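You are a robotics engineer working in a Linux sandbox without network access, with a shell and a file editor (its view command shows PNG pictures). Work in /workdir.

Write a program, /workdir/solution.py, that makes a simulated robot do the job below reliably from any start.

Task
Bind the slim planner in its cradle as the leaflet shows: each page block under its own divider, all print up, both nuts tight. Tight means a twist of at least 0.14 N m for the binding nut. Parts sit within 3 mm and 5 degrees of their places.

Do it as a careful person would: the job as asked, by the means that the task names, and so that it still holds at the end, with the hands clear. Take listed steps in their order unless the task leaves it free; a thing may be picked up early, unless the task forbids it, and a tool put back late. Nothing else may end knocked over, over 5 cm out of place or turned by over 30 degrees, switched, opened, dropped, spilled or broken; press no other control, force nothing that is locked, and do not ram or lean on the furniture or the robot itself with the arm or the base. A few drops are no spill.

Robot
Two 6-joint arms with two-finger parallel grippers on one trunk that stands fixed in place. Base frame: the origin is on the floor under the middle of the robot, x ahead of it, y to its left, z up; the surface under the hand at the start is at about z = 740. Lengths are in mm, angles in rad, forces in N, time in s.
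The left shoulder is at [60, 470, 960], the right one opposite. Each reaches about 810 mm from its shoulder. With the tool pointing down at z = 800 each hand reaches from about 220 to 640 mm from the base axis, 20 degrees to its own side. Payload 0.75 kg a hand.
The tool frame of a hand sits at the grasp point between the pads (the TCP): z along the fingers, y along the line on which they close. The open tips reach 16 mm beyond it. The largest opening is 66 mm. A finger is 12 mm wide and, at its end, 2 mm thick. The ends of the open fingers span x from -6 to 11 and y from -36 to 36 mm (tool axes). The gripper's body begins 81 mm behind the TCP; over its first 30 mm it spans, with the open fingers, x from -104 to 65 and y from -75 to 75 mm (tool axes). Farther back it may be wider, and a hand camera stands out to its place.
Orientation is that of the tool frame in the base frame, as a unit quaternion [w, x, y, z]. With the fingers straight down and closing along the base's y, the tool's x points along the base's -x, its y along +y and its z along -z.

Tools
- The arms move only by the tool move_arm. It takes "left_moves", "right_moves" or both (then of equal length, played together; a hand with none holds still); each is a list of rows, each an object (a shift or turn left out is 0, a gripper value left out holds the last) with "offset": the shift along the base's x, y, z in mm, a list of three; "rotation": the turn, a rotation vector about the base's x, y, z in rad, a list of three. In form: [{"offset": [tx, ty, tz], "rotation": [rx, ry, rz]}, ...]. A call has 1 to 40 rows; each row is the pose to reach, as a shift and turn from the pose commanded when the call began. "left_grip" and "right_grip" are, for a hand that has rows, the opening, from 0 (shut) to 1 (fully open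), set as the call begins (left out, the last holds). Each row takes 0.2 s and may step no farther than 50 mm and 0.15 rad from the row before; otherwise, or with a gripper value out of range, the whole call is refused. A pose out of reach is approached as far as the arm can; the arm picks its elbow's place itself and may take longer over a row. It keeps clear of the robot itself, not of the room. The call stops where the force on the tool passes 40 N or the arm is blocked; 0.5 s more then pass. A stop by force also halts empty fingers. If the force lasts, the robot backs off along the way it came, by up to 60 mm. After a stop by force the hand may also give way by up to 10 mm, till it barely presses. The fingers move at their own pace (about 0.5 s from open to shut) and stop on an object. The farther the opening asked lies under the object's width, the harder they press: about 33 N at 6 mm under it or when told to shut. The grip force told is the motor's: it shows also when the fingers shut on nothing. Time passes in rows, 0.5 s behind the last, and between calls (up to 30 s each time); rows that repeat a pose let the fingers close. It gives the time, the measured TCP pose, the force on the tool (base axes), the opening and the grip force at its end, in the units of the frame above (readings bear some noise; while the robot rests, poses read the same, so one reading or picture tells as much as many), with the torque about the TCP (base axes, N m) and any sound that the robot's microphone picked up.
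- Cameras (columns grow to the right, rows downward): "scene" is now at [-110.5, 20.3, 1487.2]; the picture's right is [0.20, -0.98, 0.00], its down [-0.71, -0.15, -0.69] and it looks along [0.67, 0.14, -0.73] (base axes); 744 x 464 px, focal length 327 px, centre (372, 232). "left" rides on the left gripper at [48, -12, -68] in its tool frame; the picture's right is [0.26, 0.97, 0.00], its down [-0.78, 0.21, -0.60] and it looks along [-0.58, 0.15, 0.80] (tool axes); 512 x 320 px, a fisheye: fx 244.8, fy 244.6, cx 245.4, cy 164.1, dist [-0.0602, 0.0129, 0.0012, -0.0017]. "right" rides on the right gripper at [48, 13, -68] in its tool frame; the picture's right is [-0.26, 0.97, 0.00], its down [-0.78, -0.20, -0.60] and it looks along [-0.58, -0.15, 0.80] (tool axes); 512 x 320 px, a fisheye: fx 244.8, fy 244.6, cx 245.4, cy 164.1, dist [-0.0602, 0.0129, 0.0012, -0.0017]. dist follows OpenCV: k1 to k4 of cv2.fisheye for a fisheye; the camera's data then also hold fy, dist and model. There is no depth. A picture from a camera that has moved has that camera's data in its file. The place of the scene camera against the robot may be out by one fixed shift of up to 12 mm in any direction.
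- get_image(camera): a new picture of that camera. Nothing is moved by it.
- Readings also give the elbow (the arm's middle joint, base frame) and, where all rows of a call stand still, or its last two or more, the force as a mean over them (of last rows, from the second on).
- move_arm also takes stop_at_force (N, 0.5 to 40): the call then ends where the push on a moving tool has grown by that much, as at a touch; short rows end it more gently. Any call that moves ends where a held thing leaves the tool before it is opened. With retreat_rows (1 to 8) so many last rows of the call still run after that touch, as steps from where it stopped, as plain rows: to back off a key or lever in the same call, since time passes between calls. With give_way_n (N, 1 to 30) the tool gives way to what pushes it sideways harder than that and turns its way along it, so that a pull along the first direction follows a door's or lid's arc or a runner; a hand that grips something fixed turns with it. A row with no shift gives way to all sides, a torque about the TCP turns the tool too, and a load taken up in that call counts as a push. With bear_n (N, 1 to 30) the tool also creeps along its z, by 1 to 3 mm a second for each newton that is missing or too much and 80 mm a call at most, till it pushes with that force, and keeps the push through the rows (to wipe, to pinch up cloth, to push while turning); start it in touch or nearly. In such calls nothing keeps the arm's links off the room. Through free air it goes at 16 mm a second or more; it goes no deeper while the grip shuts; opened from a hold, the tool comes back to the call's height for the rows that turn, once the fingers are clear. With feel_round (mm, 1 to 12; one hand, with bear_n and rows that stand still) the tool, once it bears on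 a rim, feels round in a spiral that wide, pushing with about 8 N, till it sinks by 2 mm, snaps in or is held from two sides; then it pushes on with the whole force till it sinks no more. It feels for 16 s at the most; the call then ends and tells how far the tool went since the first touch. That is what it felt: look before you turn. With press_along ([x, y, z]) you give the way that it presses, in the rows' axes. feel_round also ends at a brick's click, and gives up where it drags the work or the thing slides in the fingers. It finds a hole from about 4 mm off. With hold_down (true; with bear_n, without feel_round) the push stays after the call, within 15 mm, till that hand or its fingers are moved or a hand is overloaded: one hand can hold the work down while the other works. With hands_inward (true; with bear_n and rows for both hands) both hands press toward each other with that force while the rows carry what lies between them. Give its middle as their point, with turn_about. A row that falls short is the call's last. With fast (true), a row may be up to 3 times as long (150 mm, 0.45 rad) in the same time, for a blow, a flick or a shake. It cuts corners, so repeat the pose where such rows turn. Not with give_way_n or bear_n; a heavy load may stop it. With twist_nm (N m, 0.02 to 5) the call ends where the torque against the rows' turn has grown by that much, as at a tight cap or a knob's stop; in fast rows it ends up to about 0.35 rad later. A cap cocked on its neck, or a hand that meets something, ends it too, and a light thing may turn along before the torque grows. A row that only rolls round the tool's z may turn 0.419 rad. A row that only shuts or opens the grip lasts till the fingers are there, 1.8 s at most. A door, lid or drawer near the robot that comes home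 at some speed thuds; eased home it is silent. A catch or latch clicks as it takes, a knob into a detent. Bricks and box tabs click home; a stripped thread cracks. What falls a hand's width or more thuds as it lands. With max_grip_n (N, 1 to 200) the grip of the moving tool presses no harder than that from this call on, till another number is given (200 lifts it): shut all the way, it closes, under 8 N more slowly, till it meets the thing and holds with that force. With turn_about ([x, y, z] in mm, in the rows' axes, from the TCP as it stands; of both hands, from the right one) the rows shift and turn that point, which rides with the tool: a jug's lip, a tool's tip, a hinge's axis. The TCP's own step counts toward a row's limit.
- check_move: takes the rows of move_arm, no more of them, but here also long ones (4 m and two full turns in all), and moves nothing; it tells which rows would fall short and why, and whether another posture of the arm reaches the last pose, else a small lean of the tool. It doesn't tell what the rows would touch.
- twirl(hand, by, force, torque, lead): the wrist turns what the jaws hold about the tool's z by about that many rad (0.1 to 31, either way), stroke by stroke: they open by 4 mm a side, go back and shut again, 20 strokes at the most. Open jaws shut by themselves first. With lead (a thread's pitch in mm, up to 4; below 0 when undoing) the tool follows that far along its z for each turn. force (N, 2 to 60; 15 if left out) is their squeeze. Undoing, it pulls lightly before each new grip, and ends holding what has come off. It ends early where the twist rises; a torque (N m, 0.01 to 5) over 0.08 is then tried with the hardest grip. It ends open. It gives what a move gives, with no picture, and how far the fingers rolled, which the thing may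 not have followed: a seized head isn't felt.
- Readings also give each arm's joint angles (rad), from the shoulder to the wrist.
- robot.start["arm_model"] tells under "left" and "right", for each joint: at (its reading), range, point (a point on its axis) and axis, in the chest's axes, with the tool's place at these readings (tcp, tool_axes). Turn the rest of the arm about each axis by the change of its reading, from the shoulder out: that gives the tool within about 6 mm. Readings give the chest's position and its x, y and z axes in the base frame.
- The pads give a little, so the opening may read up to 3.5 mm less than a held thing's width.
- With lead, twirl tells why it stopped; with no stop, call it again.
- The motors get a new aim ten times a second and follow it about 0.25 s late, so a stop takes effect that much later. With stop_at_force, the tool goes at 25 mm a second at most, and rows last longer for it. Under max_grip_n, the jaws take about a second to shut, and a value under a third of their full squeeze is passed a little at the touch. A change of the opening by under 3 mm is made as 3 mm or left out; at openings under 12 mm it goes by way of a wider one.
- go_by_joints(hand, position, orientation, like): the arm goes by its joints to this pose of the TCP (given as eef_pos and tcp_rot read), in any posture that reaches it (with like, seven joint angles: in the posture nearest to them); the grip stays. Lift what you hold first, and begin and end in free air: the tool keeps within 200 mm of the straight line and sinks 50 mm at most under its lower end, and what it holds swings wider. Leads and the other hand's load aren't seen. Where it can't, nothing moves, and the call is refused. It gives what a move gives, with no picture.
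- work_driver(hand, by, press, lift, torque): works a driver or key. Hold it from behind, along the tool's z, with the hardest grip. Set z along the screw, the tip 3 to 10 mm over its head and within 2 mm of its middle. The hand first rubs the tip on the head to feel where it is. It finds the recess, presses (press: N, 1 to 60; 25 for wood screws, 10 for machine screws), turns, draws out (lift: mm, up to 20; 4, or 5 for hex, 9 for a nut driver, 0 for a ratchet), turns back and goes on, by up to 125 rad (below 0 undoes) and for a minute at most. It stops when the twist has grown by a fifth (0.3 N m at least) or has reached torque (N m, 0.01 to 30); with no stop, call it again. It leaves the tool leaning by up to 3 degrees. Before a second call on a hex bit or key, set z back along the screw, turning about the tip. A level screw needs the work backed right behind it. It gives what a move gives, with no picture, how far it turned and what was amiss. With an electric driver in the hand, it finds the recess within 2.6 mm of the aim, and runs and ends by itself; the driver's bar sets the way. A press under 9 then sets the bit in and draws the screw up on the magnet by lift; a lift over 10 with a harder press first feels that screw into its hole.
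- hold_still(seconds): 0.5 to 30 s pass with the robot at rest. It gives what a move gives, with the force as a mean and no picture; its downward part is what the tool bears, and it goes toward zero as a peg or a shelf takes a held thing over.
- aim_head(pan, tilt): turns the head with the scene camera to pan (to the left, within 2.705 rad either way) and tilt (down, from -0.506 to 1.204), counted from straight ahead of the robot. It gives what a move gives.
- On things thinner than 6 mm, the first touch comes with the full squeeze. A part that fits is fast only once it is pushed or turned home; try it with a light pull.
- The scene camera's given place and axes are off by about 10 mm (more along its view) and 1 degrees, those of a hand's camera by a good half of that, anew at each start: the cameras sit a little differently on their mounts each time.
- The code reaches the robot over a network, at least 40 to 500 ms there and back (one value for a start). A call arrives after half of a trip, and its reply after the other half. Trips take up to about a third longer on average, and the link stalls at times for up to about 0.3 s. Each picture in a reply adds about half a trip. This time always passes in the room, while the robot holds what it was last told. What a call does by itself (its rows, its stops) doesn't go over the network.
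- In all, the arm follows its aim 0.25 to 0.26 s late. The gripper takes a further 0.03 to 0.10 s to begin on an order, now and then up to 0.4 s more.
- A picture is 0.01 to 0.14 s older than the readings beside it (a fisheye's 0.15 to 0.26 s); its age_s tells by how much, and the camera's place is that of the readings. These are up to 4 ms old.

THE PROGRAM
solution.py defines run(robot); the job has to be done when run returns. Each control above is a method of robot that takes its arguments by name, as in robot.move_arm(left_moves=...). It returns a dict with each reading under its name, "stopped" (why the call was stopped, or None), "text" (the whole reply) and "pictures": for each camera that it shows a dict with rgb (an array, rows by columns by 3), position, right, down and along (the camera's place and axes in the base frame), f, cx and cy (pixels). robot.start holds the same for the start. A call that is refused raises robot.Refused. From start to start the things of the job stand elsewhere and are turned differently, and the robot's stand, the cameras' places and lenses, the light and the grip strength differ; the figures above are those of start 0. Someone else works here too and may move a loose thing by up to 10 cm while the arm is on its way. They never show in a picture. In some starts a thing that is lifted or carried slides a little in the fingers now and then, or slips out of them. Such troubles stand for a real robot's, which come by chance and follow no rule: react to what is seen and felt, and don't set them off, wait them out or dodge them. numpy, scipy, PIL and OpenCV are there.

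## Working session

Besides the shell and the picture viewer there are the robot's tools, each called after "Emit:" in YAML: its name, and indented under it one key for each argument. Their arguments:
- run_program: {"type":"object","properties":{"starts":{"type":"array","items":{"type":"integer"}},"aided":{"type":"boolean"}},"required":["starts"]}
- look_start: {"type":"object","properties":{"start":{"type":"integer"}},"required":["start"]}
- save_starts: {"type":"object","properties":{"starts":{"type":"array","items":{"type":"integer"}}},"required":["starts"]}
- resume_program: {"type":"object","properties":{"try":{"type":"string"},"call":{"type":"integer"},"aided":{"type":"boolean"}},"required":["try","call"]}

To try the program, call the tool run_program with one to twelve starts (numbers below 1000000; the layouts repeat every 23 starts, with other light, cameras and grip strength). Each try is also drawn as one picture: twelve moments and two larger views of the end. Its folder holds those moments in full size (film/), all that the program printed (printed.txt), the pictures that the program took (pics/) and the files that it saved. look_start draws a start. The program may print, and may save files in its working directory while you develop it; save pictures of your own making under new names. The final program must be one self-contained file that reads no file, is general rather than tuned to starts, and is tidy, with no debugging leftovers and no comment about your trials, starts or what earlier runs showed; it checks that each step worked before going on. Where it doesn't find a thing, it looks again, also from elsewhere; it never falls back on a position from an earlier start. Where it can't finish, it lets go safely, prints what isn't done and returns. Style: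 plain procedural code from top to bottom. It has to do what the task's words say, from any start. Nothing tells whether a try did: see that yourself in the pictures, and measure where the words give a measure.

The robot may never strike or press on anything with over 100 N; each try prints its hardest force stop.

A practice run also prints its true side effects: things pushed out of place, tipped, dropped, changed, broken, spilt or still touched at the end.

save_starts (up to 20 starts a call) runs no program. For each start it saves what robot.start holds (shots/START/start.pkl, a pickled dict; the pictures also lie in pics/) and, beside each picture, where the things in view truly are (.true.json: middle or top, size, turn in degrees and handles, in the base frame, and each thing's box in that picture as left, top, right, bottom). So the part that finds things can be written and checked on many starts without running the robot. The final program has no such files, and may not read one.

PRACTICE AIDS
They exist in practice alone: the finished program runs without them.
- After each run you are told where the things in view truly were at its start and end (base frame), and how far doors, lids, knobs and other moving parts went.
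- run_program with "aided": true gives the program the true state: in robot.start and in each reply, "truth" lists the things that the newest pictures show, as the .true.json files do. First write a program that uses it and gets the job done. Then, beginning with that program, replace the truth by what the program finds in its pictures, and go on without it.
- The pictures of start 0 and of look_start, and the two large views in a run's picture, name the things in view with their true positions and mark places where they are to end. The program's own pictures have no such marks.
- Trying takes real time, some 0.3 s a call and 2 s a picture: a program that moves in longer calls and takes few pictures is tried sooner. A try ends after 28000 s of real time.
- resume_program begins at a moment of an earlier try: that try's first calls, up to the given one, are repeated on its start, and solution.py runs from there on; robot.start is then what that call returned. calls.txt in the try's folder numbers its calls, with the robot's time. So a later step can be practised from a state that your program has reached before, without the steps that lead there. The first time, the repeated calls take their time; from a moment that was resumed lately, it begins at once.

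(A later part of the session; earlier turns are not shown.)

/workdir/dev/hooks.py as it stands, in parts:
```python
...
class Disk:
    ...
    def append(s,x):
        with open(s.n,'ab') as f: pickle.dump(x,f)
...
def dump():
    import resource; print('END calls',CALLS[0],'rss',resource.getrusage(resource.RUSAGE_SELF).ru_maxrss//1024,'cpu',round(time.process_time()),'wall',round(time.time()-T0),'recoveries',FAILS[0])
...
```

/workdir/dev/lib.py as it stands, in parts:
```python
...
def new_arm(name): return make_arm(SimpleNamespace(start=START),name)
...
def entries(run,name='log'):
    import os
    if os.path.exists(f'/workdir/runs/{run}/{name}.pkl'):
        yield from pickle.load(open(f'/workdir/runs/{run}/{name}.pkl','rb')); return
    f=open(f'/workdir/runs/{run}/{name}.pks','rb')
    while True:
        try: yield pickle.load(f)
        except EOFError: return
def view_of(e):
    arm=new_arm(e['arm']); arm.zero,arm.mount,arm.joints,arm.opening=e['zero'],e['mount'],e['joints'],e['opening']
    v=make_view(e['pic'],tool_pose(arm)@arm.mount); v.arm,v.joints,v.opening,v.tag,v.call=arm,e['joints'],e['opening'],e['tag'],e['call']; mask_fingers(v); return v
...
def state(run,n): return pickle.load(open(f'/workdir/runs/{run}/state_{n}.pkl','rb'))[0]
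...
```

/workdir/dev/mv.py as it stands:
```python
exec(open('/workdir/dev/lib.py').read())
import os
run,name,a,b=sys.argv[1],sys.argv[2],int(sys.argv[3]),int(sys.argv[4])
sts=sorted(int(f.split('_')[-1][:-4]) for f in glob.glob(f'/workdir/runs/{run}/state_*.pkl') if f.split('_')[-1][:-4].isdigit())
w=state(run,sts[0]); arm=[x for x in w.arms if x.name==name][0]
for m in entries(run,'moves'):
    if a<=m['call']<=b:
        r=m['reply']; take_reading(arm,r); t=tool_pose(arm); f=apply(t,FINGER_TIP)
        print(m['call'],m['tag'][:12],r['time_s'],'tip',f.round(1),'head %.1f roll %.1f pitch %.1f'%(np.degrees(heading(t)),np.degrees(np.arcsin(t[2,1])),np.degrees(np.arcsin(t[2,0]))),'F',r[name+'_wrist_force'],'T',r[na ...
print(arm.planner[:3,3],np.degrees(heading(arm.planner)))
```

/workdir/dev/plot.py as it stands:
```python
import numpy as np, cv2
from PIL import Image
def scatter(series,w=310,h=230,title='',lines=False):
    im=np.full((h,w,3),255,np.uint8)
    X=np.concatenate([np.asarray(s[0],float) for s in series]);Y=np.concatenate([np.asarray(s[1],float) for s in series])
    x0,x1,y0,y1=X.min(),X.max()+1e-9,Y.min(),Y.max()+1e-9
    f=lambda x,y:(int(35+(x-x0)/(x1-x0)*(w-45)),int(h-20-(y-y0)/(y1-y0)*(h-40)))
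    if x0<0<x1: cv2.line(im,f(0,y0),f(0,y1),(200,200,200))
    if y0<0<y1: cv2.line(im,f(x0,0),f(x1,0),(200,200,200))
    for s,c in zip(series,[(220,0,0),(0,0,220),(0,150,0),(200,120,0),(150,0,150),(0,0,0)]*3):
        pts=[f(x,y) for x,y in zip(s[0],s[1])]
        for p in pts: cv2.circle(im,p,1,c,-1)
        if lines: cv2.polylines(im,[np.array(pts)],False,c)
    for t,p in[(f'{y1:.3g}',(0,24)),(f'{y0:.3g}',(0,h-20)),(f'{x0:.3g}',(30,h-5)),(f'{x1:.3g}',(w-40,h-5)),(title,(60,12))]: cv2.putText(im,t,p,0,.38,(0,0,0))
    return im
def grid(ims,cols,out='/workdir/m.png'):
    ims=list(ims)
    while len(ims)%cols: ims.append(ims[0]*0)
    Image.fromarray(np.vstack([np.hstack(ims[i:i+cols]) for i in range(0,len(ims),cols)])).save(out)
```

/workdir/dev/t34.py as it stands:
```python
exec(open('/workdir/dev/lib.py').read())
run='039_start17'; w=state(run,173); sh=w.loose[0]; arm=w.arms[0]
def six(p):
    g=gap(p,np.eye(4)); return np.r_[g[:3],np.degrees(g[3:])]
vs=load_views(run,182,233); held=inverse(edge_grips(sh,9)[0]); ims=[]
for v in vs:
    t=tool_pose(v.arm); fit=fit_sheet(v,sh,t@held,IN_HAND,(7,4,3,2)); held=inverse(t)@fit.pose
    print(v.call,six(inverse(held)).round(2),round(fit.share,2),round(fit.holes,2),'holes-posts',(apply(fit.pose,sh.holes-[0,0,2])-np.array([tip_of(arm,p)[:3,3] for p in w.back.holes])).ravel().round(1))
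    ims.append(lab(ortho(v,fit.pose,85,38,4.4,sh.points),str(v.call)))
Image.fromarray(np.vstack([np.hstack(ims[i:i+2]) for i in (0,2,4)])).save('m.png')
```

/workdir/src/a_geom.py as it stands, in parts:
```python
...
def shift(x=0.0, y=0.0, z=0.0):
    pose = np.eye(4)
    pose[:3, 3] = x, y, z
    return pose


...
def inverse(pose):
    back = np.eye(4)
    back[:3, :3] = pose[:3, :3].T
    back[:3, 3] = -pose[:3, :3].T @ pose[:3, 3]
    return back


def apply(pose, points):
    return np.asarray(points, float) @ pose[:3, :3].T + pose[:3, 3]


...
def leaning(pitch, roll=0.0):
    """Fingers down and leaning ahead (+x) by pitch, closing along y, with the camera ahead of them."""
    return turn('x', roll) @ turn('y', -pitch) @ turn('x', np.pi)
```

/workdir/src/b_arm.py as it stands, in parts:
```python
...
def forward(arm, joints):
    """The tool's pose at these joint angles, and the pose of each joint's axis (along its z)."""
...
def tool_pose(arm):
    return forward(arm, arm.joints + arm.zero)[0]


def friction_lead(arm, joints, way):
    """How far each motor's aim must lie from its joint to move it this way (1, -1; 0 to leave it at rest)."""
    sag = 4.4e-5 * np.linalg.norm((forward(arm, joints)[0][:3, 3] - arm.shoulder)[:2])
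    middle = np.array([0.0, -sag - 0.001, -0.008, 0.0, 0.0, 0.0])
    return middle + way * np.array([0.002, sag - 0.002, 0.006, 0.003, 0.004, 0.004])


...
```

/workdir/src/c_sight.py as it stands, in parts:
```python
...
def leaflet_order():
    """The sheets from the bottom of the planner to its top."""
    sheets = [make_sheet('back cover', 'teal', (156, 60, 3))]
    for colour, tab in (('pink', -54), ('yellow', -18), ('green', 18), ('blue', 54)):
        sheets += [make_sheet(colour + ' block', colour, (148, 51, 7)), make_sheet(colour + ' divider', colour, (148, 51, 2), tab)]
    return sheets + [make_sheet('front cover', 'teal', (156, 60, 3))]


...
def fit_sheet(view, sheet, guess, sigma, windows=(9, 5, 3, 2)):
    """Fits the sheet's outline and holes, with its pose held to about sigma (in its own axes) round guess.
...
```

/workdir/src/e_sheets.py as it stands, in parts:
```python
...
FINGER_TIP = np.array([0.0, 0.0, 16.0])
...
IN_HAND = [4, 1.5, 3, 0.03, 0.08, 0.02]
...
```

```bash
cd /workdir && python3 dev/mv.py 039_start17 left 212 240 | cut -c1-170; python3 dev/mv.py 039_start12 left 526 535| cut -c1-170; python3 dev/mv.py 039_start7 right 600 608| cut -c1-170;  python3 dev/mv.py 039_start16 left 311 329| cut -c1-170; python3 dev/t34.py
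```

```text
212 start_on_pos 275.1 tip [491.8   0.1 819.6] head -0.4 roll -0.2 pitch 27.9 F [-0.3, 0.0, -2.8] T [-0.1, -0.05, -0.01] 50.2 
213 start_on_pos 276.4 tip [490.2   1.6 810.7] head -0.6 roll -0.9 pitch 27.3 F [-4.5, 7.1, 1.0] T [0.0, 0.0, -0.02] 50.2 
214 start_on_pos 277.4 tip [490.8   1.1 812.2] head -0.5 roll -0.7 pitch 27.5 F [-0.7, 0.4, -3.8] T [-0.09, -0.06, -0.09] 50.2 
215 start_on_pos 278.3 tip [493.    0.5 818.1] head -0.4 roll -0.6 pitch 28.1 F [-0.3, 1.2, -3.8] T [-0.14, 0.01, -0.05] 50.2 
216 start_on_pos 279.4 tip [491.3  -0.2 812.1] head -1.1 roll -1.0 pitch 27.3 F [-6.2, 8.2, 0.3] T [0.02, -0.05, -0.04] 50.2 
217 start_on_pos 280.4 tip [491.1   0.6 814.2] head -0.7 roll -0.9 pitch 27.3 F [4.5, -7.6, -2.2] T [-0.11, -0.04, -0.04] 50.2 
218 start_on_pos 281.4 tip [492.9   0.5 820.4] head -0.6 roll -0.8 pitch 27.9 F [3.0, -5.2, -1.2] T [0.07, 0.1, 0.06] 50.2 
219 start_on_pos 282.4 tip [491.1   0.9 812. ] head -0.9 roll -1.2 pitch 27.3 F [-2.0, 3.3, 2.2] T [0.16, 0.04, 0.03] 50.2 
220 start_on_pos 283.4 tip [493.4  -1.4 818.9] head -0.3 roll -0.6 pitch 27.7 F [-3.3, 3.3, -3.2] T [-0.09, -0.05, -0.05] 50.2 
221 start_on_pos 284.4 tip [492.9   0.2 817.1] head -0.8 roll -0.5 pitch 28.1 F [8.4, -12.5, -0.8] T [0.11, 0.08, 0.03] 50.2 
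222 start_on_pos 285.4 tip [489.8   1.9 812.6] head -0.8 roll -0.7 pitch 27.4 F [-0.5, -0.7, 0.3] T [-0.07, -0.14, -0.05] 50.2 
223 start_on_pos 286.5 tip [492.4  -0.9 819.7] head -0.3 roll -0.1 pitch 27.9 F [-5.2, 7.8, -1.2] T [-0.12, -0.03, -0.05] 50.2 
224 start_on_pos 287.5 tip [491.8   1.8 811.7] head -0.9 roll -1.1 pitch 27.6 F [-3.3, 5.5, 1.1] T [-0.1, -0.1, -0.03] 50.2 
225 start_on_pos 288.6 tip [491.5   0.3 815.4] head -0.7 roll -0.7 pitch 27.4 F [2.8, -4.4, -2.6] T [0.04, 0.01, 0.02] 50.2 
226 start_on_pos 289.6 tip [492.3  -0.1 817.8] head -0.6 roll -0.5 pitch 27.6 F [3.2, -4.7, -0.1] T [0.11, 0.11, 0.09] 50.2 
227 start_on_pos 290.6 tip [491.3   1.1 814.6] head -0.8 roll -0.7 pitch 27.3 F [3.1, -5.2, -1.0] T [0.02, -0.03, -0.01] 50.2 
230 start_on_pos 293.5 tip [493.    0.9 816.8] head -0.5 roll -0.5 pitch 27.9 F [6.7, -8.8, -2.9] T [0.06, 0.15, 0.03] 50.2 
233 start_on_pos 296.0 tip [492.6   1.5 808.6] head -1.0 roll -1.3 pitch 27.4 F [-6.5, 7.7, 7.7] T [0.17, 0.08, 0.09] 50.2 
234 start_on_pos 297.0 tip [493.   1. 808.] head -1.1 roll -1.4 pitch 27.6 F [-7.1, 8.4, 9.8] T [0.14, 0.06, 0.04] 50.2 
235 start_on_pos 299.6 tip [491.7   2.4 794.2] head -1.5 roll -2.3 pitch 26.8 F [-2.5, 4.4, 2.8] T [-0.26, 0.0, -0.06] 20.5 stopped in row 2 (left hand): the held thing l
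236 let_go 301.7 tip [494.9  -4.1 870.8] head -0.8 roll -0.9 pitch 27.8 F [4.6, -7.3, 1.0] T [0.15, 0.06, 0.06] 0.0 stopped in row 3 (left hand): the held thing left the 
237 let_go 302.9 tip [495.6  -4.9 872.2] head -0.7 roll -0.7 pitch 28.0 F [-1.3, 2.3, -3.4] T [-0.08, 0.01, -0.02] 30.1 
239 let_go 305.0 tip [494.8  -3.9 865.8] head -0.9 roll -1.2 pitch 27.6 F [1.4, -2.6, 2.2] T [0.13, 0.0, 0.06] 30.1 
[484.68  -1.2  767.95] -0.15126384734306048
528 start_on_pos 758.8 tip [492.8  -2.5 809.7] head -1.0 roll -0.1 pitch 28.6 F [-4.4, 3.3, 6.1] T [0.1, -0.14, 0.01] 50.4 
529 start_on_pos 759.9 tip [493.1  -2.2 808.2] head -1.4 roll -0.5 pitch 28.5 F [-7.2, 7.9, 9.3] T [-0.01, -0.13, -0.03] 50.4 
530 start_on_pos 761.2 tip [492.4  -0.8 801.3] head -2.1 roll -1.2 pitch 28.1 F [-3.3, 2.6, 6.4] T [0.22, 0.04, 0.04] 49.7 
533  764.2 tip [492.   -3.4 834.5] head 3.1 roll 8.0 pitch 25.5 F [8.3, -10.7, -1.3] T [0.11, 0.03, 0.04] 49.7 
[486.95  -4.69 768.32] -0.5870828197828699
600 start_on_pos 772.9 tip [494.   -1.2 813.5] head -0.5 roll -0.4 pitch 28.3 F [-5.1, -6.7, 1.8] T [-0.18, 0.07, -0.05] 59.3 
601 start_on_pos 773.9 tip [495.7  -0.7 818.1] head -0.5 roll -0.6 pitch 28.8 F [5.4, 8.3, -3.0] T [0.0, 0.05, 0.0] 59.3 
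602 start_on_pos 774.9 tip [494.8  -1.4 816.7] head -0.1 roll -0.3 pitch 28.6 F [4.2, 6.4, -0.8] T [-0.13, 0.04, -0.05] 59.3 
605 start_on_pos 777.1 tip [492.9  -3.6 804.1] head 0.3 roll 0.5 pitch 27.9 F [-5.1, -5.0, 3.2] T [0.0, 0.08, -0.11] 59.3 
608  779.9 tip [494.3  -3.9 834.6] head 0.3 roll 0.9 pitch 31.3 F [6.4, 11.2, -2.1] T [-0.1, 0.12, -0.07] 59.3 
[488.88  -2.79 765.21] -0.46617734663092764
311 start_on_pos 413.7 tip [502.    0.4 822.5] head 0.5 roll -0.9 pitch 28.6 F [-1.7, 2.4, -2.6] T [-0.17, -0.04, -0.05] 50.4 
314 start_on_pos 416.2 tip [501.4   1.4 813.7] head -0.4 roll -1.6 pitch 28.8 F [3.9, -5.1, 8.0] T [0.24, 0.06, 0.1] 50.4 
315 start_on_pos 417.3 tip [501.7   1.4 812.1] head -0.7 roll -1.9 pitch 28.9 F [-4.1, 5.7, 9.9] T [0.24, 0.05, 0.06] 50.4 
316 start_on_pos 418.3 tip [502.    1.  810.9] head -1.1 roll -2.3 pitch 29.0 F [-8.0, 10.4, 10.3] T [0.02, -0.11, -0.04] 50.4 
319  421.0 tip [501.1   0.2 837.5] head 2.5 roll 4.3 pitch 27.6 F [8.4, -12.2, -2.8] T [0.19, 0.01, 0.08] 50.4 
322 start_on_pos 423.5 tip [502.9   0.2 817.2] head 2.2 roll 3.9 pitch 27.9 F [1.7, -1.6, 1.4] T [0.14, 0.11, 0.08] 50.4 
323 start_on_pos 424.5 tip [500.3   1.6 815.4] head 1.7 roll 3.6 pitch 27.3 F [6.4, -8.9, -3.1] T [-0.09, -0.08, -0.04] 50.4 
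324 start_on_pos 425.5 tip [501.5  -0.4 817.7] head 1.9 roll 4.1 pitch 27.5 F [-3.9, 5.1, -1.2] T [-0.08, -0.09, -0.04] 50.4 
325 start_on_pos 426.6 tip [501.7  -0.4 818.9] head 2.4 roll 4.3 pitch 27.6 F [6.4, -8.1, -3.1] T [0.06, 0.05, 0.0] 50.4 
328 start_on_pos 429.1 tip [501.2   0.9 812.5] head 2.1 roll 3.8 pitch 27.3 F [-3.0, 3.4, 7.7] T [0.25, 0.13, 0.06] 50.4 
329 start_on_pos 430.3 tip [498.9   3.2 797. ] head 1.5 roll 2.8 pitch 26.6 F [1.4, -1.5, 1.3] T [0.09, 0.06, 0.05] 37.8 stopped in row 2 (left hand): the held thing left
[489.84  -0.81 770.74] -0.22800760419118127
187 [  -1.81    0.03    7.5  -174.01    0.17  -45.27] 0.95 0.82 holes-posts [ -3.8 298.6 -28.5  -3.8 298.2 -27.7]
192 [  -1.81   -0.04    7.67 -173.76    0.46  -44.9 ] 0.91 0.71 holes-posts [-0.3 -0.2 22.9 -0.3 -0.4 22.5]
200 [ -2.47  -0.13   5.79 174.24  -0.24  44.69] 0.83 0.46 holes-posts [ 1.4 -1.2  8.7  1.4 -1.   8.6]
206 [  -1.82   -0.32    5.9  -174.54    0.62  -43.69] 0.75 0.43 holes-posts [ 0.3 -1.2  6.2  0.3 -1.2  7.7]
229 [  -0.71   -0.19    7.17 -174.2     0.52  -43.21] 0.78 0.39 holes-posts [-0.2 -1.   5.3 -0.2 -1.1  4.4]
232 [  -2.01   -0.22    6.08 -174.29    0.45  -44.07] 0.85 0.5 holes-posts [ 2.7 -1.4  8.9  2.7 -1.2  8.1]
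```

```bash
cd /workdir && cat > dev/t46.py <<'E'
exec(open('/workdir/dev/lib.py').read())
import os
for run in sorted(r for r in os.listdir('runs') if r[:3]=='039'):
    R={}
    for a in entries(run,'aims'):
        if a['tag']!='start_on_posts' or len(a['aims'])!=2 or not np.allclose(a['aims'][0],a['aims'][1]): continue
        arm=new_arm(a['arm']); lead0=friction_lead(arm,a['before'],0); want=a['aims'][0]-a['before']-lead0
        way=np.sign(want)*(np.abs(want)>1e-9); moved=a['joints']-a['before']
        res=a['aims'][0]-a['joints']-friction_lead(arm,a['joints'],way)
        for j in range(6):
            if way[j] and way[j]*moved[j]>0.001 and a['arm']=='left' and not(j==1 and want[1]>.04): R.setdefault((j,int(way[j])),[]).append(-way[j]*res[j]*1000)
    print(run[9:].ljust(3),' | '.join(' '.join(f"{np.median(R[j,w]):+.1f}({np.std(R[j,w]):.1f})" if len(R.get((j,w),[]))>2 else '    -    ' for w in(1,-1)) for j in range(6)),len(R.get((1,1),[])))
E
python3 dev/t46.py
```

```text
10      -         -     | +6.1(2.1) -3.7(2.2) | -3.5(8.5) +8.1(2.8) | +2.6(1.1) -0.3(2.0) |     -     -6.1(4.9) | +3.3(3.8) +1.8(2.6) 6
12      -         -     |     -     +1.3(1.9) | +0.3(5.7) -2.7(7.1) |     -     -0.4(2.8) |     -         -     | +3.2(2.8) +3.9(2.9) 1
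14      -         -     | -0.2(3.5) -0.1(3.1) | +2.0(7.9) -3.8(6.1) |     -     -1.4(2.7) | -0.3(2.8)     -     | +1.5(3.6) +1.5(3.8) 5
15      -         -     | +3.4(1.2) -0.3(1.4) | +1.7(1.9)     -     | +2.5(4.1) +0.8(2.3) |     -         -     | +3.9(1.3) -2.0(4.9) 3
16      -         -     |     -     -1.3(1.0) |     -         -     |     -     -4.1(2.0) |     -         -     |     -     +4.8(2.2) 2
17      -         -     | +9.7(4.4) -3.7(3.9) | -0.1(9.9)     -     | +2.2(2.4) -1.3(1.5) |     -     -1.6(4.3) | -2.6(2.4) +2.0(3.8) 6
18      -         -     | -5.1(2.0) +3.0(6.7) | -2.2(9.2) -11.3(8.5) | +0.4(2.8) -0.1(1.9) |     -         -     | -0.1(3.3) +0.2(3.5) 6
19      -         -     | +6.1(4.2) +0.6(4.8) | -2.3(4.4)     -     | +3.1(1.3) -0.3(1.8) |     -     -0.5(0.7) | +4.0(2.4) +1.3(3.0) 4
4       -         -     | -3.2(4.9) +5.9(6.1) | +5.0(4.0) -13.3(13.4) | +0.0(3.2) -1.2(2.9) | -13.0(9.3)     -     | +5.1(4.3) -1.8(3.0) 8
7       -         -     | +1.4(3.7) +3.3(5.5) | +7.1(0.9) -2.0(5.8) | +3.5(0.7) -0.3(2.8) |     -         -     | +0.5(1.3) +2.0(3.0) 6
8       -         -     | +3.0(3.8) +2.0(3.2) | +0.8(5.9) -1.9(3.0) |     -     -2.4(1.6) |     -         -     | -2.0(3.6) +3.3(6.7) 3
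9       -         -     | +0.9(3.8) +2.1(4.2) | +4.2(10.2) +0.4(12.0) | -0.4(0.8) +0.8(2.0) | -1.8(5.2)     -     | +0.2(4.3) +2.5(4.3) 10
```

```bash
cd /workdir && cat > dev/t47.py <<'E'
exec(open('/workdir/dev/lib.py').read())
import os
S=[]
for run in sorted(r for r in os.listdir('runs') if r[:3]=='039'):
    for a in entries(run,'aims'):
        if a['tag']=='screw_down': continue
        arm=new_arm(a['arm']); nud=len(a['aims'])==2 and np.allclose(a['aims'][0],a['aims'][1])
        if nud:
            want=a['aims'][0]-a['before']-friction_lead(arm,a['before'],0); way=np.sign(want)*(np.abs(want)>1e-9); moved=a['joints']-a['before']
            if want[1]>.04: way[:]=0
            ok=way*moved>0.001
        elif len(a['aims'])>=4 and a['grip'] is None:
            d=a['aims'][-1]-a['aims'][-3]; way=np.sign(d); ok=np.abs(d)>0.004
        else: continue
        res=a['aims'][-1]-a['joints']-friction_lead(arm,a['joints'],way)
        S.append((run+a['arm'],nud,way,ok,res*1000,a['tag']))
pickle.dump(S,open('s47.pkl','wb'))
E
python3 dev/t47.py; cat > dev/t48.py <<'E'
import pickle,numpy as np
np.set_printoptions(precision=1,suppress=True,linewidth=200)
S=pickle.load(open('s47.pkl','rb'))
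def ev(gc,gw,useT,decay=1):
    st={}; E=[[] for _ in range(6)]
    for key,nud,way,ok,res,tag in S:
        c,b=st.setdefault(key,(np.zeros(6),np.zeros(6)))
        if not nud: c*=decay
        e=res-c-way*b
        for j in np.flatnonzero(ok):
            if nud: E[j].append(e[j])
            if nud or useT: c[j]+=gc*np.clip(e[j],-10,10); b[j]+=gw*way[j]*np.clip(e[j],-10,10)
    return np.array([np.sqrt(np.mean(np.clip(e,-20,20)**2)) for e in E]),[len(e) for e in E]
print(ev(0,0,0))
for a in [(.05,.05,0),(.2,.05,0),(.2,.2,0),(.5,.1,0),(.5,.1,0,.5),(.3,.1,0,.8),(.05,.05,1),(.2,.05,1),(.5,.05,1)]: print(a,ev(*a)[0])
E
python3 dev/t48.py
```

```text
(array([2.5, 5.4, 8.6, 5. , 5.6, 5.7]), [106, 360, 281, 572, 345, 580])
(0.05, 0.05, 0) [2.2 5.2 8.4 5.  5.4 5.6]
(0.2, 0.05, 0) [2.1 5.1 8.3 5.1 5.4 5.7]
(0.2, 0.2, 0) [2.  5.3 8.3 5.2 5.5 5.9]
(0.5, 0.1, 0) [2.1 5.4 8.4 5.4 5.6 6. ]
(0.5, 0.1, 0, 0.5) [2.  5.2 8.  5.1 5.3 5.6]
(0.3, 0.1, 0, 0.8) [2.  5.1 8.  5.1 5.2 5.6]
(0.05, 0.05, 1) [2.2 5.2 8.2 5.  5.4 5.6]
(0.2, 0.05, 1) [2.1 5.  8.1 5.1 5.2 5.6]
(0.5, 0.05, 1) [2.2 5.  8.4 5.2 5.3 5.9]
```

```bash
cd /workdir && cat > dev/t49.py <<'E'
exec(open('/workdir/dev/lib.py').read())
import os,re
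part=int(sys.argv[1]); out=[]
for run in sorted(r for r in os.listdir('runs') if r[:3]=='039')[part::2]:
    tr=open(f'runs/{run}/trace.txt').read()
    sts=[(int(a),b.strip()) for a,b in re.findall(r'STATE (\d+) \(\d+s\) ([a-z ]+)',tr)]
    aps=[(int(a),float(x),float(z)) for a,x,z in re.findall(r'\[(\d+)\] approach \w+ tip \[ *(\S+) +(\S+?) *\] rest None',tr)]
    names={s.name:s for s in leaflet_order()}; last=None
    for e in entries(run):
        if e['kind']!='view' or 'see_held' not in e['tag']: continue
        name=[n for c,n in sts if c<=e['call']][-1]; sh=names[name]
        ap=[a for a in aps if a[0]<=e['call']]
        if not ap: continue
        ap=ap[-1]; v=view_of(e); t=tool_pose(v.arm)
        if abs(v.opening-sh.width)>5: continue
        if last!=ap:
            if e['call']-ap[0]>14: continue
            best=None
            for pitch in(.52,.58):
                g=shift(ap[1],0,ap[2])@leaning(pitch)@shift(*-FINGER_TIP)
                f=fit_sheet(v,sh,t@inverse(g),IN_HAND,(9,7,4,3,2))
                if best is None or f.share>best.share: best=f
            held=inverse(t)@best.pose; last=ap; k=0
        out.append(dict(run=run,e=e,name=name,ap=ap,held=held,k=k)); k+=1
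pickle.dump(out,open(f'held_{part}.pkl','wb')); print(len(out))
E
export OMP_NUM_THREADS=1; time (python3 dev/t49.py 0 & python3 dev/t49.py 1; wait)
cat > dev/t50.py <<'E'
exec(open('/workdir/dev/lib.py').read())
part=int(sys.argv[1]); D=pickle.load(open(f'held_{part}.pkl','rb')); names={s.name:s for s in leaflet_order()}; R=[]
for d in D:
    sh=names[d['name']]; v=view_of(d['e']); t=tool_pose(v.arm)
    if d['k']==0: held=d['held']
    fit=fit_sheet(v,sh,t@held,IN_HAND,(7,4,3,2)); fix=fit_sheet(v,sh,t@held,[.01]*3+[1e-4]*3,(2,))
    new=inverse(t)@fit.pose; dh=(apply(fit.pose,sh.holes)-apply(t@held,sh.holes))
    R.append((d['run'][9:],d['e']['call'],d['name'],d['k'],d['e']['tag'][:9],np.abs(dh).max(),fit.share,fix.share,fit.holes,fix.holes,dh.mean(0),fit.pose[2,3]))
    held=new
pickle.dump(R,open(f'r50_{part}.pkl','wb'))
E
time (python3 dev/t50.py 0 & python3 dev/t50.py 1; wait)
python3 - <<'E'
import pickle,numpy as np
np.set_printoptions(precision=1,suppress=True)
R=sum((pickle.load(open(f'/workdir/r50_{p}.pkl','rb')) for p in(0,1)),[])
R=[r for r in R if r[3]>0 and 'lower' not in r[4]]
print(len(R),np.percentile([r[5] for r in R],[50,75,90,95]))
for r in R:
    if r[5]>0.9: print(r[0],r[1],r[2],r[3],r[4],'d %.1f share %.2f/%.2f holes %.2f/%.2f'%r[5:10],r[10],round(r[11]))
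E
```

```text
266
266
357 [0.5 1.2 4.3 6.5]
10 148 pink block 1  see_held d 6.3 share 0.91/0.36 holes 0.68/0.14 [ 0.   0.1 -3.8] 838
10 154 pink block 2 start_on_ d 1.0 share 0.95/0.68 holes 0.75/0.71 [ 0.   0.  -0.2] 831
10 157 pink block 3 start_on_ d 1.1 share 0.91/0.51 holes 0.50/0.21 [ 0.2 -0.   0. ] 813
10 202 pink divider 3 start_on_ d 2.0 share 0.77/0.24 holes 0.39/0.14 [0.2 0.  0.3] 805
10 236 yellow block 6  see_held d 3.7 share 0.23/0.19 holes 0.00/0.00 [0.1 2.9 2.4] 790
10 241 yellow block 7 lay_down  d 2.5 share 0.34/0.18 holes 0.00/0.00 [-0.4  0.5 -1.3] 795
10 324 yellow divider 3 start_on_ d 1.5 share 0.88/0.88 holes 0.61/0.64 [ 0.2 -0.1  1. ] 810
10 421 green divider 3 start_on_ d 0.9 share 0.89/0.86 holes 0.64/0.57 [0.3 0.1 0.7] 809
10 449 blue block 4  see_held d 9.5 share 0.34/0.15 holes 0.07/0.04 [-1.5 -6.7  9.2] 805
10 456 blue block 5 lay_down  d 4.7 share 0.40/0.25 holes 0.07/0.07 [ 0.2 -0.9 -2.1] 805
10 537 blue divider 2 start_on_ d 1.0 share 0.87/0.81 holes 0.64/0.43 [0.1 0.1 0.8] 824
10 540 blue divider 3 start_on_ d 1.3 share 0.85/0.43 holes 0.46/0.39 [ 0.1 -0.   0.1] 809
10 568 front cover 4  see_held d 6.2 share 0.38/0.16 holes 0.07/0.00 [-0.7 -1.2  3.3] 794
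10 604 front cover 3 start_on_ d 1.0 share 0.81/0.71 holes 0.54/0.43 [-0.  -0.   0.6] 810
14 157 pink block 3 start_on_ d 1.2 share 0.95/0.68 holes 0.75/0.64 [-0.1 -0.   0.3] 815
14 202 pink divider 3 start_on_ d 1.9 share 0.71/0.69 holes 0.14/0.04 [1.2 0.  1.7] 812
14 238 yellow block 6  see_held d 6.4 share 0.29/0.04 holes 0.11/0.11 [0.  3.6 4.2] 792
14 243 yellow block 7 lay_down  d 2.2 share 0.33/0.10 holes 0.21/0.00 [0.6 0.6 0.3] 799
14 326 yellow divider 3 start_on_ d 1.0 share 0.86/0.68 holes 0.64/0.57 [ 0.1 -0.1  0.3] 810
14 373 green block 3 start_on_ d 1.1 share 0.97/0.55 holes 1.00/0.36 [ 0.2 -0.   0.1] 815
14 407 green divider 1  see_held d 4.1 share 0.81/0.28 holes 0.93/0.32 [-0.   0.1 -1.5] 839
14 452 blue block 4  see_held d 10.2 share 0.34/0.10 holes 0.00/0.00 [-2.5  0.4  7.3] 800
14 457 blue block 5 lay_down  d 3.8 share 0.33/0.34 holes 0.00/0.00 [ 3.8 -0.   0.1] 799
14 489 blue block 2 start_on_ d 7.1 share 0.98/0.24 holes 0.96/0.04 [-0.   0.1 -5.1] 825
14 542 blue divider 3 start_on_ d 1.8 share 0.85/0.83 holes 0.50/0.43 [0.8 0.  1.5] 811
14 568 front cover 4  see_held d 4.3 share 0.45/0.10 holes 0.00/0.00 [-1.  -0.   0.4] 792
14 575 front cover 5 lay_down  d 5.8 share 0.46/0.23 holes 0.11/0.00 [ 5.8 -0.3  0.2] 794
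16 157 pink block 3 start_on_ d 1.4 share 0.85/0.50 holes 0.29/0.25 [ 0.1 -0.  -0.1] 816
16 204 pink divider 3 start_on_ d 1.0 share 0.74/0.47 holes 0.21/0.18 [ 0. -0.  0.] 812
16 240 yellow block 6  see_held d 5.8 share 0.32/0.04 holes 0.00/0.11 [-0.4  1.7  3.8] 799
16 245 yellow block 7 lay_down  d 5.8 share 0.44/0.33 holes 0.07/0.04 [-5.7  0.2  2.5] 802
16 318 yellow block 3 start_on_ d 4.3 share 0.96/0.35 holes 0.96/0.14 [-0.7 -0.6  3.5] 823
18 202 pink divider 3 start_on_ d 1.3 share 0.80/0.54 holes 0.39/0.14 [0.2 0.  0.7] 806
18 235 yellow block 5  see_held d 7.1 share 0.24/0.09 holes 0.00/0.07 [-0.9 -1.8  6.1] 794
18 240 yellow block 6 lay_down  d 1.8 share 0.45/0.45 holes 0.04/0.00 [-1.4 -0.   1.3] 800
18 407 green divider 3 start_on_ d 1.1 share 0.84/0.80 holes 0.57/0.43 [0.2 0.  0.9] 809
18 440 blue block 4  see_held d 20.7 share 0.23/0.02 holes 0.07/0.00 [-3.9 -1.3 13.5] 806
18 447 blue block 5 lay_down  d 12.6 share 0.30/0.05 holes 0.11/0.11 [-5.7  1.4 -6.1] 804
18 564 front cover 4  see_held d 6.1 share 0.42/0.26 holes 0.07/0.00 [-0.6 -0.4  3. ] 792
18 594 front cover 1  see_held d 1.6 share 0.83/0.75 holes 0.68/0.89 [ 0.2  0.4 -1.1] 841
18 600 front cover 2 start_on_ d 1.0 share 0.84/0.81 holes 1.00/0.61 [-0.3 -0.3  0.8] 827
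18 608 front cover 4 start_on_ d 1.2 share 0.87/0.56 holes 0.61/0.43 [ 0.1  0.  -0.3] 809
4 158 pink block 3 start_on_ d 4.2 share 0.85/0.15 holes 0.18/0.07 [-0.1 -0.  -0.5] 810
4 195 pink divider 1  see_held d 3.3 share 0.86/0.47 holes 0.50/0.07 [-0.4  0.1 -1.6] 835
4 226 pink divider 3 start_on_ d 1.7 share 0.69/0.38 holes 0.25/0.11 [0.7 0.1 0.6] 808
4 266 yellow block 6  see_held d 6.2 share 0.27/0.12 holes 0.07/0.04 [-0.  -1.5  3.4] 787
4 271 yellow block 7 lay_down  d 2.7 share 0.24/0.23 holes 0.07/0.00 [ 2.5 -0.3 -1.3] 793
4 294 yellow block 1  see_held d 1.5 share 0.83/0.88 holes 0.46/0.57 [-0.9  0.   0.3] 843
4 303 yellow block 3 start_on_ d 1.2 share 0.89/0.36 holes 0.61/0.11 [ 0.9  0.1 -0.3] 813
4 353 yellow divider 3 start_on_ d 5.5 share 0.89/0.23 holes 0.68/0.21 [ 0.5 -0.   1.8] 804
4 436 green divider 1  see_held d 2.5 share 0.89/0.44 holes 0.96/0.57 [-0.   0.  -1.1] 836
4 450 green divider 3 start_on_ d 2.3 share 0.86/0.30 holes 0.61/0.29 [0.2 0.  0.9] 808
4 490 blue block 4  see_held d 5.3 share 0.26/0.10 holes 0.00/0.00 [-1.9  0.1  4.9] 795
4 497 blue block 5 lay_down  d 3.2 share 0.30/0.26 holes 0.11/0.00 [ 3.2  0.  -0.1] 800
4 536 blue block 3 start_on_ d 1.4 share 0.88/0.43 holes 0.57/0.21 [ 0.2 -0.  -0.1] 813
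4 577 blue divider 3 start_on_ d 2.6 share 0.79/0.34 holes 0.39/0.25 [0.4 0.  0.8] 806
4 608 front cover 4  see_held d 5.2 share 0.46/0.23 holes 0.00/0.00 [-0.7  0.4  2.1] 789
8 163 pink block 3 start_on_ d 0.9 share 0.88/0.59 holes 0.29/0.36 [ 0.1 -0.   0.1] 810
8 245 yellow block 5  see_held d 7.4 share 0.28/0.12 holes 0.14/0.00 [ 0.8  3.4 -0.8] 786
8 250 yellow block 6 lay_down  d 1.4 share 0.27/0.23 holes 0.07/0.00 [ 1.2 -0.  -0.2] 793
8 328 yellow divider 3 start_on_ d 0.9 share 0.88/0.86 holes 0.50/0.39 [ 0.  -0.1  0.8] 804
8 373 green block 3 start_on_ d 1.3 share 0.96/0.58 holes 0.75/0.64 [-0.  0. -0.] 811
8 418 green divider 3 start_on_ d 1.1 share 0.85/0.71 holes 0.57/0.25 [0.6 0.  0.9] 804
8 446 blue block 4  see_held d 7.2 share 0.40/0.12 holes 0.00/0.00 [-1.6 -7.2  4.3] 791
8 547 front cover 4  see_held d 2.4 share 0.29/0.21 holes 0.07/0.00 [-0.4  2.3  1.6] 789
8 576 front cover 1  see_held d 8.1 share 0.89/0.17 holes 0.82/0.11 [-0.2  0.1 -4.9] 828
12 209 pink divider 3 start_on_ d 0.9 share 0.77/0.52 holes 0.46/0.39 [-0.   0.   0.1] 809
12 242 yellow block 5  see_held d 5.5 share 0.33/0.10 holes 0.00/0.11 [-0.2  0.9  4.3] 793
12 247 yellow block 6 lay_down  d 4.8 share 0.46/0.33 holes 0.07/0.00 [-4.8  0.4  2.2] 802
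12 327 yellow divider 3 start_on_ d 1.2 share 0.91/0.56 holes 0.68/0.46 [ 0.  -0.   0.5] 811
12 411 green divider 3 start_on_ d 1.5 share 0.88/0.51 holes 0.64/0.36 [0.4 0.1 0.9] 810
12 449 blue block 4  see_held d 7.0 share 0.27/0.11 holes 0.00/0.00 [-2.  0.  6.] 797
12 456 blue block 5 lay_down  d 2.1 share 0.28/0.27 holes 0.11/0.00 [ 2.1 -0.   0.1] 803
12 532 blue divider 3 start_on_ d 7.8 share 0.82/0.17 holes 0.43/0.11 [-0.9 -0.2  5.2] 811
12 581 blue divider 3 start_on_ d 1.7 share 0.83/0.50 holes 0.43/0.39 [0.4 0.  0.6] 809
12 607 front cover 4  see_held d 4.1 share 0.38/0.20 holes 0.00/0.00 [-0.6  0.1  2.4] 791
12 614 front cover 5 lay_down  d 3.7 share 0.39/0.34 holes 0.11/0.00 [ 3.7 -0.  -0.1] 796
12 637 front cover 1  see_held d 1.2 share 0.82/0.75 holes 0.68/0.82 [ 0.2  0.3 -0.8] 840
15 194 pink divider 1  see_held d 0.9 share 0.87/0.80 holes 0.61/0.39 [-0.5  0.1 -0.5] 838
15 203 pink divider 3 start_on_ d 1.2 share 0.74/0.68 holes 0.25/0.11 [ 0.6 -0.   1.1] 808
15 240 yellow block 5  see_held d 3.0 share 0.41/0.08 holes 0.07/0.07 [-0.1  1.3  2.7] 795
15 323 yellow divider 3 start_on_ d 14.4 share 0.92/0.13 holes 0.68/0.11 [-0.4  0.2  6.1] 801
15 460 blue block 4  see_held d 4.9 share 0.39/0.00 holes 0.07/0.00 [-2.6 -4.7  3.8] 798
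15 491 blue block 1  see_held d 1.2 share 0.89/0.82 holes 0.57/0.82 [-0.9 -0.   0.1] 844
15 499 blue block 3 start_on_ d 1.7 share 0.89/0.39 holes 0.61/0.21 [-0.1 -0.   0.1] 814
15 565 front cover 4  see_held d 4.0 share 0.33/0.16 holes 0.00/0.00 [-0.9  0.5  0.5] 793
15 594 front cover 1  see_held d 1.2 share 0.81/0.71 holes 0.79/0.71 [-0.   0.3 -0.8] 835
17 200 pink divider 2 start_on_ d 2.3 share 0.83/0.74 holes 0.46/0.14 [0.7 0.1 2.1] 825
17 229 pink divider 4 start_on_ d 1.6 share 0.78/0.76 holes 0.39/0.25 [-1.1 -0.2 -1.4] 821
17 232 pink divider 5 start_on_ d 1.6 share 0.85/0.75 holes 0.50/0.32 [1.2 0.1 1.2] 825
19 156 pink block 3 start_on_ d 1.2 share 0.96/0.70 holes 0.79/0.57 [-0.1 -0.1  0.4] 814
19 202 pink divider 3 start_on_ d 1.5 share 0.84/0.52 holes 0.29/0.18 [0.4 0.  0.7] 809
19 237 yellow block 6  see_held d 9.0 share 0.31/0.00 holes 0.04/0.00 [ 0.1 -6.5  4.1] 795
19 242 yellow block 7 lay_down  d 7.0 share 0.48/0.31 holes 0.00/0.04 [4.  0.7 2.5] 798
19 326 yellow divider 3 start_on_ d 3.2 share 0.91/0.28 holes 0.64/0.14 [ 0.3 -0.1  0.4] 807
19 413 green divider 3 start_on_ d 1.2 share 0.90/0.84 holes 0.75/0.54 [0.5 0.1 1.1] 810
19 444 blue block 4  see_held d 7.3 share 0.35/0.00 holes 0.07/0.00 [-1.6 -5.1  6.8] 799
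19 449 blue block 5 lay_down  d 3.1 share 0.35/0.22 holes 0.07/0.07 [ 1.2  0.9 -3. ] 797
19 567 front cover 4  see_held d 1.6 share 0.31/0.03 holes 0.00/0.00 [-0.9 -0.1  1.4] 793
7 242 yellow block 6  see_held d 4.0 share 0.40/0.16 holes 0.07/0.00 [-0.1  2.3  3.2] 792
7 412 green divider 3 start_on_ d 0.9 share 0.93/0.70 holes 0.61/0.43 [0.3 0.2 0.6] 806
7 456 blue block 4  see_held d 6.9 share 0.31/0.10 holes 0.11/0.00 [-1.2 -5.   5.8] 796
7 491 blue block 1  see_held d 5.9 share 0.92/0.12 holes 0.93/0.07 [-0.4  0.1 -3.7] 837
7 502 blue block 3 start_on_ d 0.9 share 0.84/0.73 holes 0.43/0.46 [ 0.2 -0.1 -0.5] 810
7 543 blue divider 3 start_on_ d 1.5 share 0.86/0.52 holes 0.61/0.36 [ 0.2 -0.2  0.5] 807
7 569 front cover 4  see_held d 3.2 share 0.32/0.32 holes 0.11/0.00 [-0.  -3.2  1.2] 790
7 607 front cover 3 start_on_ d 3.0 share 0.80/0.15 holes 0.79/0.14 [-0.4 -0.1  0.6] 810
9 148 pink block 1  see_held d 4.4 share 0.96/0.54 holes 0.86/0.18 [-0.1  0.1 -2.7] 840
9 206 pink divider 3 start_on_ d 1.2 share 0.77/0.32 holes 0.36/0.18 [0.3 0.1 0. ] 808
9 241 yellow block 6  see_held d 6.0 share 0.32/0.13 holes 0.00/0.11 [-0.1  1.9  4.8] 794
9 246 yellow block 7 lay_down  d 3.8 share 0.38/0.30 holes 0.11/0.00 [-0.7 -0.1 -1.6] 797
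9 282 yellow block 3 start_on_ d 1.1 share 0.94/0.57 holes 0.75/0.61 [-0.   0.1  0. ] 813
9 328 yellow divider 3 start_on_ d 1.3 share 0.91/0.80 holes 0.68/0.54 [-0.2 -0.1  0.5] 808
9 373 green block 3 start_on_ d 2.3 share 0.94/0.44 holes 0.86/0.36 [-0.   0.1 -0.1] 812
9 418 green divider 3 start_on_ d 1.0 share 0.85/0.83 holes 0.64/0.50 [-0.   0.   0.7] 810
9 457 blue block 5  see_held d 8.8 share 0.26/0.11 holes 0.04/0.00 [-1.6  2.9  5.9] 799
9 625 front cover 4  see_held d 8.9 share 0.43/0.08 holes 0.11/0.00 [-0.4  8.7  0.4] 791
9 632 front cover 5 lay_down  d 1.0 share 0.42/0.41 holes 0.11/0.00 [ 1.  -0.  -0.2] 793
real	0m6.548s
user	0m10.664s
sys	0m1.723s

real	0m12.081s
user	0m22.725s
sys	0m0.357s
```

```bash
cd /workdir && cat > dev/t51.py <<'E'
exec(open('/workdir/dev/lib.py').read())
import os,re
one=[]
for run in sorted(r for r in os.listdir('runs') if r[:3]=='039'):
    tr=open(f'runs/{run}/trace.txt').read()
    sts=[(int(a),b.strip()) for a,b in re.findall(r'STATE (\d+) \(\d+s\) ([a-z ]+)',tr)]
    w=state(run,sts[0][0]); M={m['call']:m['reply'] for m in entries(run,'moves')}; A={a['call']:a for a in entries(run,'aims')}
    for c,ok,rest in re.findall(r'\[(\d+)\] start_on_posts (True|False) (.*)',tr):
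        c=int(c); calls=[]; k=c-2
        while k in M: calls.insert(0,k); k-=1
        arm=[a for a in w.arms if a.name==A[calls[0]]['arm']][0]; z0=forward(arm,A[calls[0]]['before']+arm.zero)[0][2,3]
        seq=[(forward(arm,A[k]['joints']+arm.zero)[0][2,3]-z0,M[k][arm.name+'_wrist_force'][2],arm.name[0]) for k in calls]
        if len(seq)>1 or ok=='False': print(run[9:],c,[n for s,n in sts if s<=c][-1],ok,' '.join('%.1f/%.1f%s'%s for s in seq),rest)
        else: one.append(seq[0][:2])
print(len(one),np.percentile(one,[0,10,50,90,100],axis=0).T)
E
python3 dev/t51.py
```

```text
12 532 blue divider False -6.4/6.1l -7.9/9.3l -14.8/6.4l [-0.3  0.5 -3.1  8.8 -2.4 -0.4]
15 323 yellow divider True -6.1/8.9r -7.4/12.1r -24.1/1.4r [ -0.6  -0.9 -11.5   9.6  -8.4   0.7]
16 318 yellow block False -9.6/8.0l -11.2/9.9l -12.5/10.3l [ 0.9 -1.   0.5  6.4 -1.2  0.2]
18 608 front cover True -12.7/3.7r -17.1/5.2r [-1.2 -1.2 -9.4 -2.7 -0.2  0. ]
4 536 blue block True -9.5/3.2l -12.0/6.2l [-1.5  0.8 -7.5  1.4 -1.  -0.1]
7 543 blue divider True -13.6/2.9l -14.0/4.5l [-0.5  0.9 -5.   2.8  1.7 -0. ]
7 607 front cover False -12.3/3.2r [-1.4 -0.9 -4.7  0.2  3.6  0.1]
8 521 blue divider True -5.6/8.1l -13.9/5.3l [-0.1  0.5 -8.1  1.7 -0.1  0.1]
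88 [[-19.4  -16.89 -14.59 -12.59 -10.28]
 [  0.2    1.4    2.75   3.86   4.7 ]]
```

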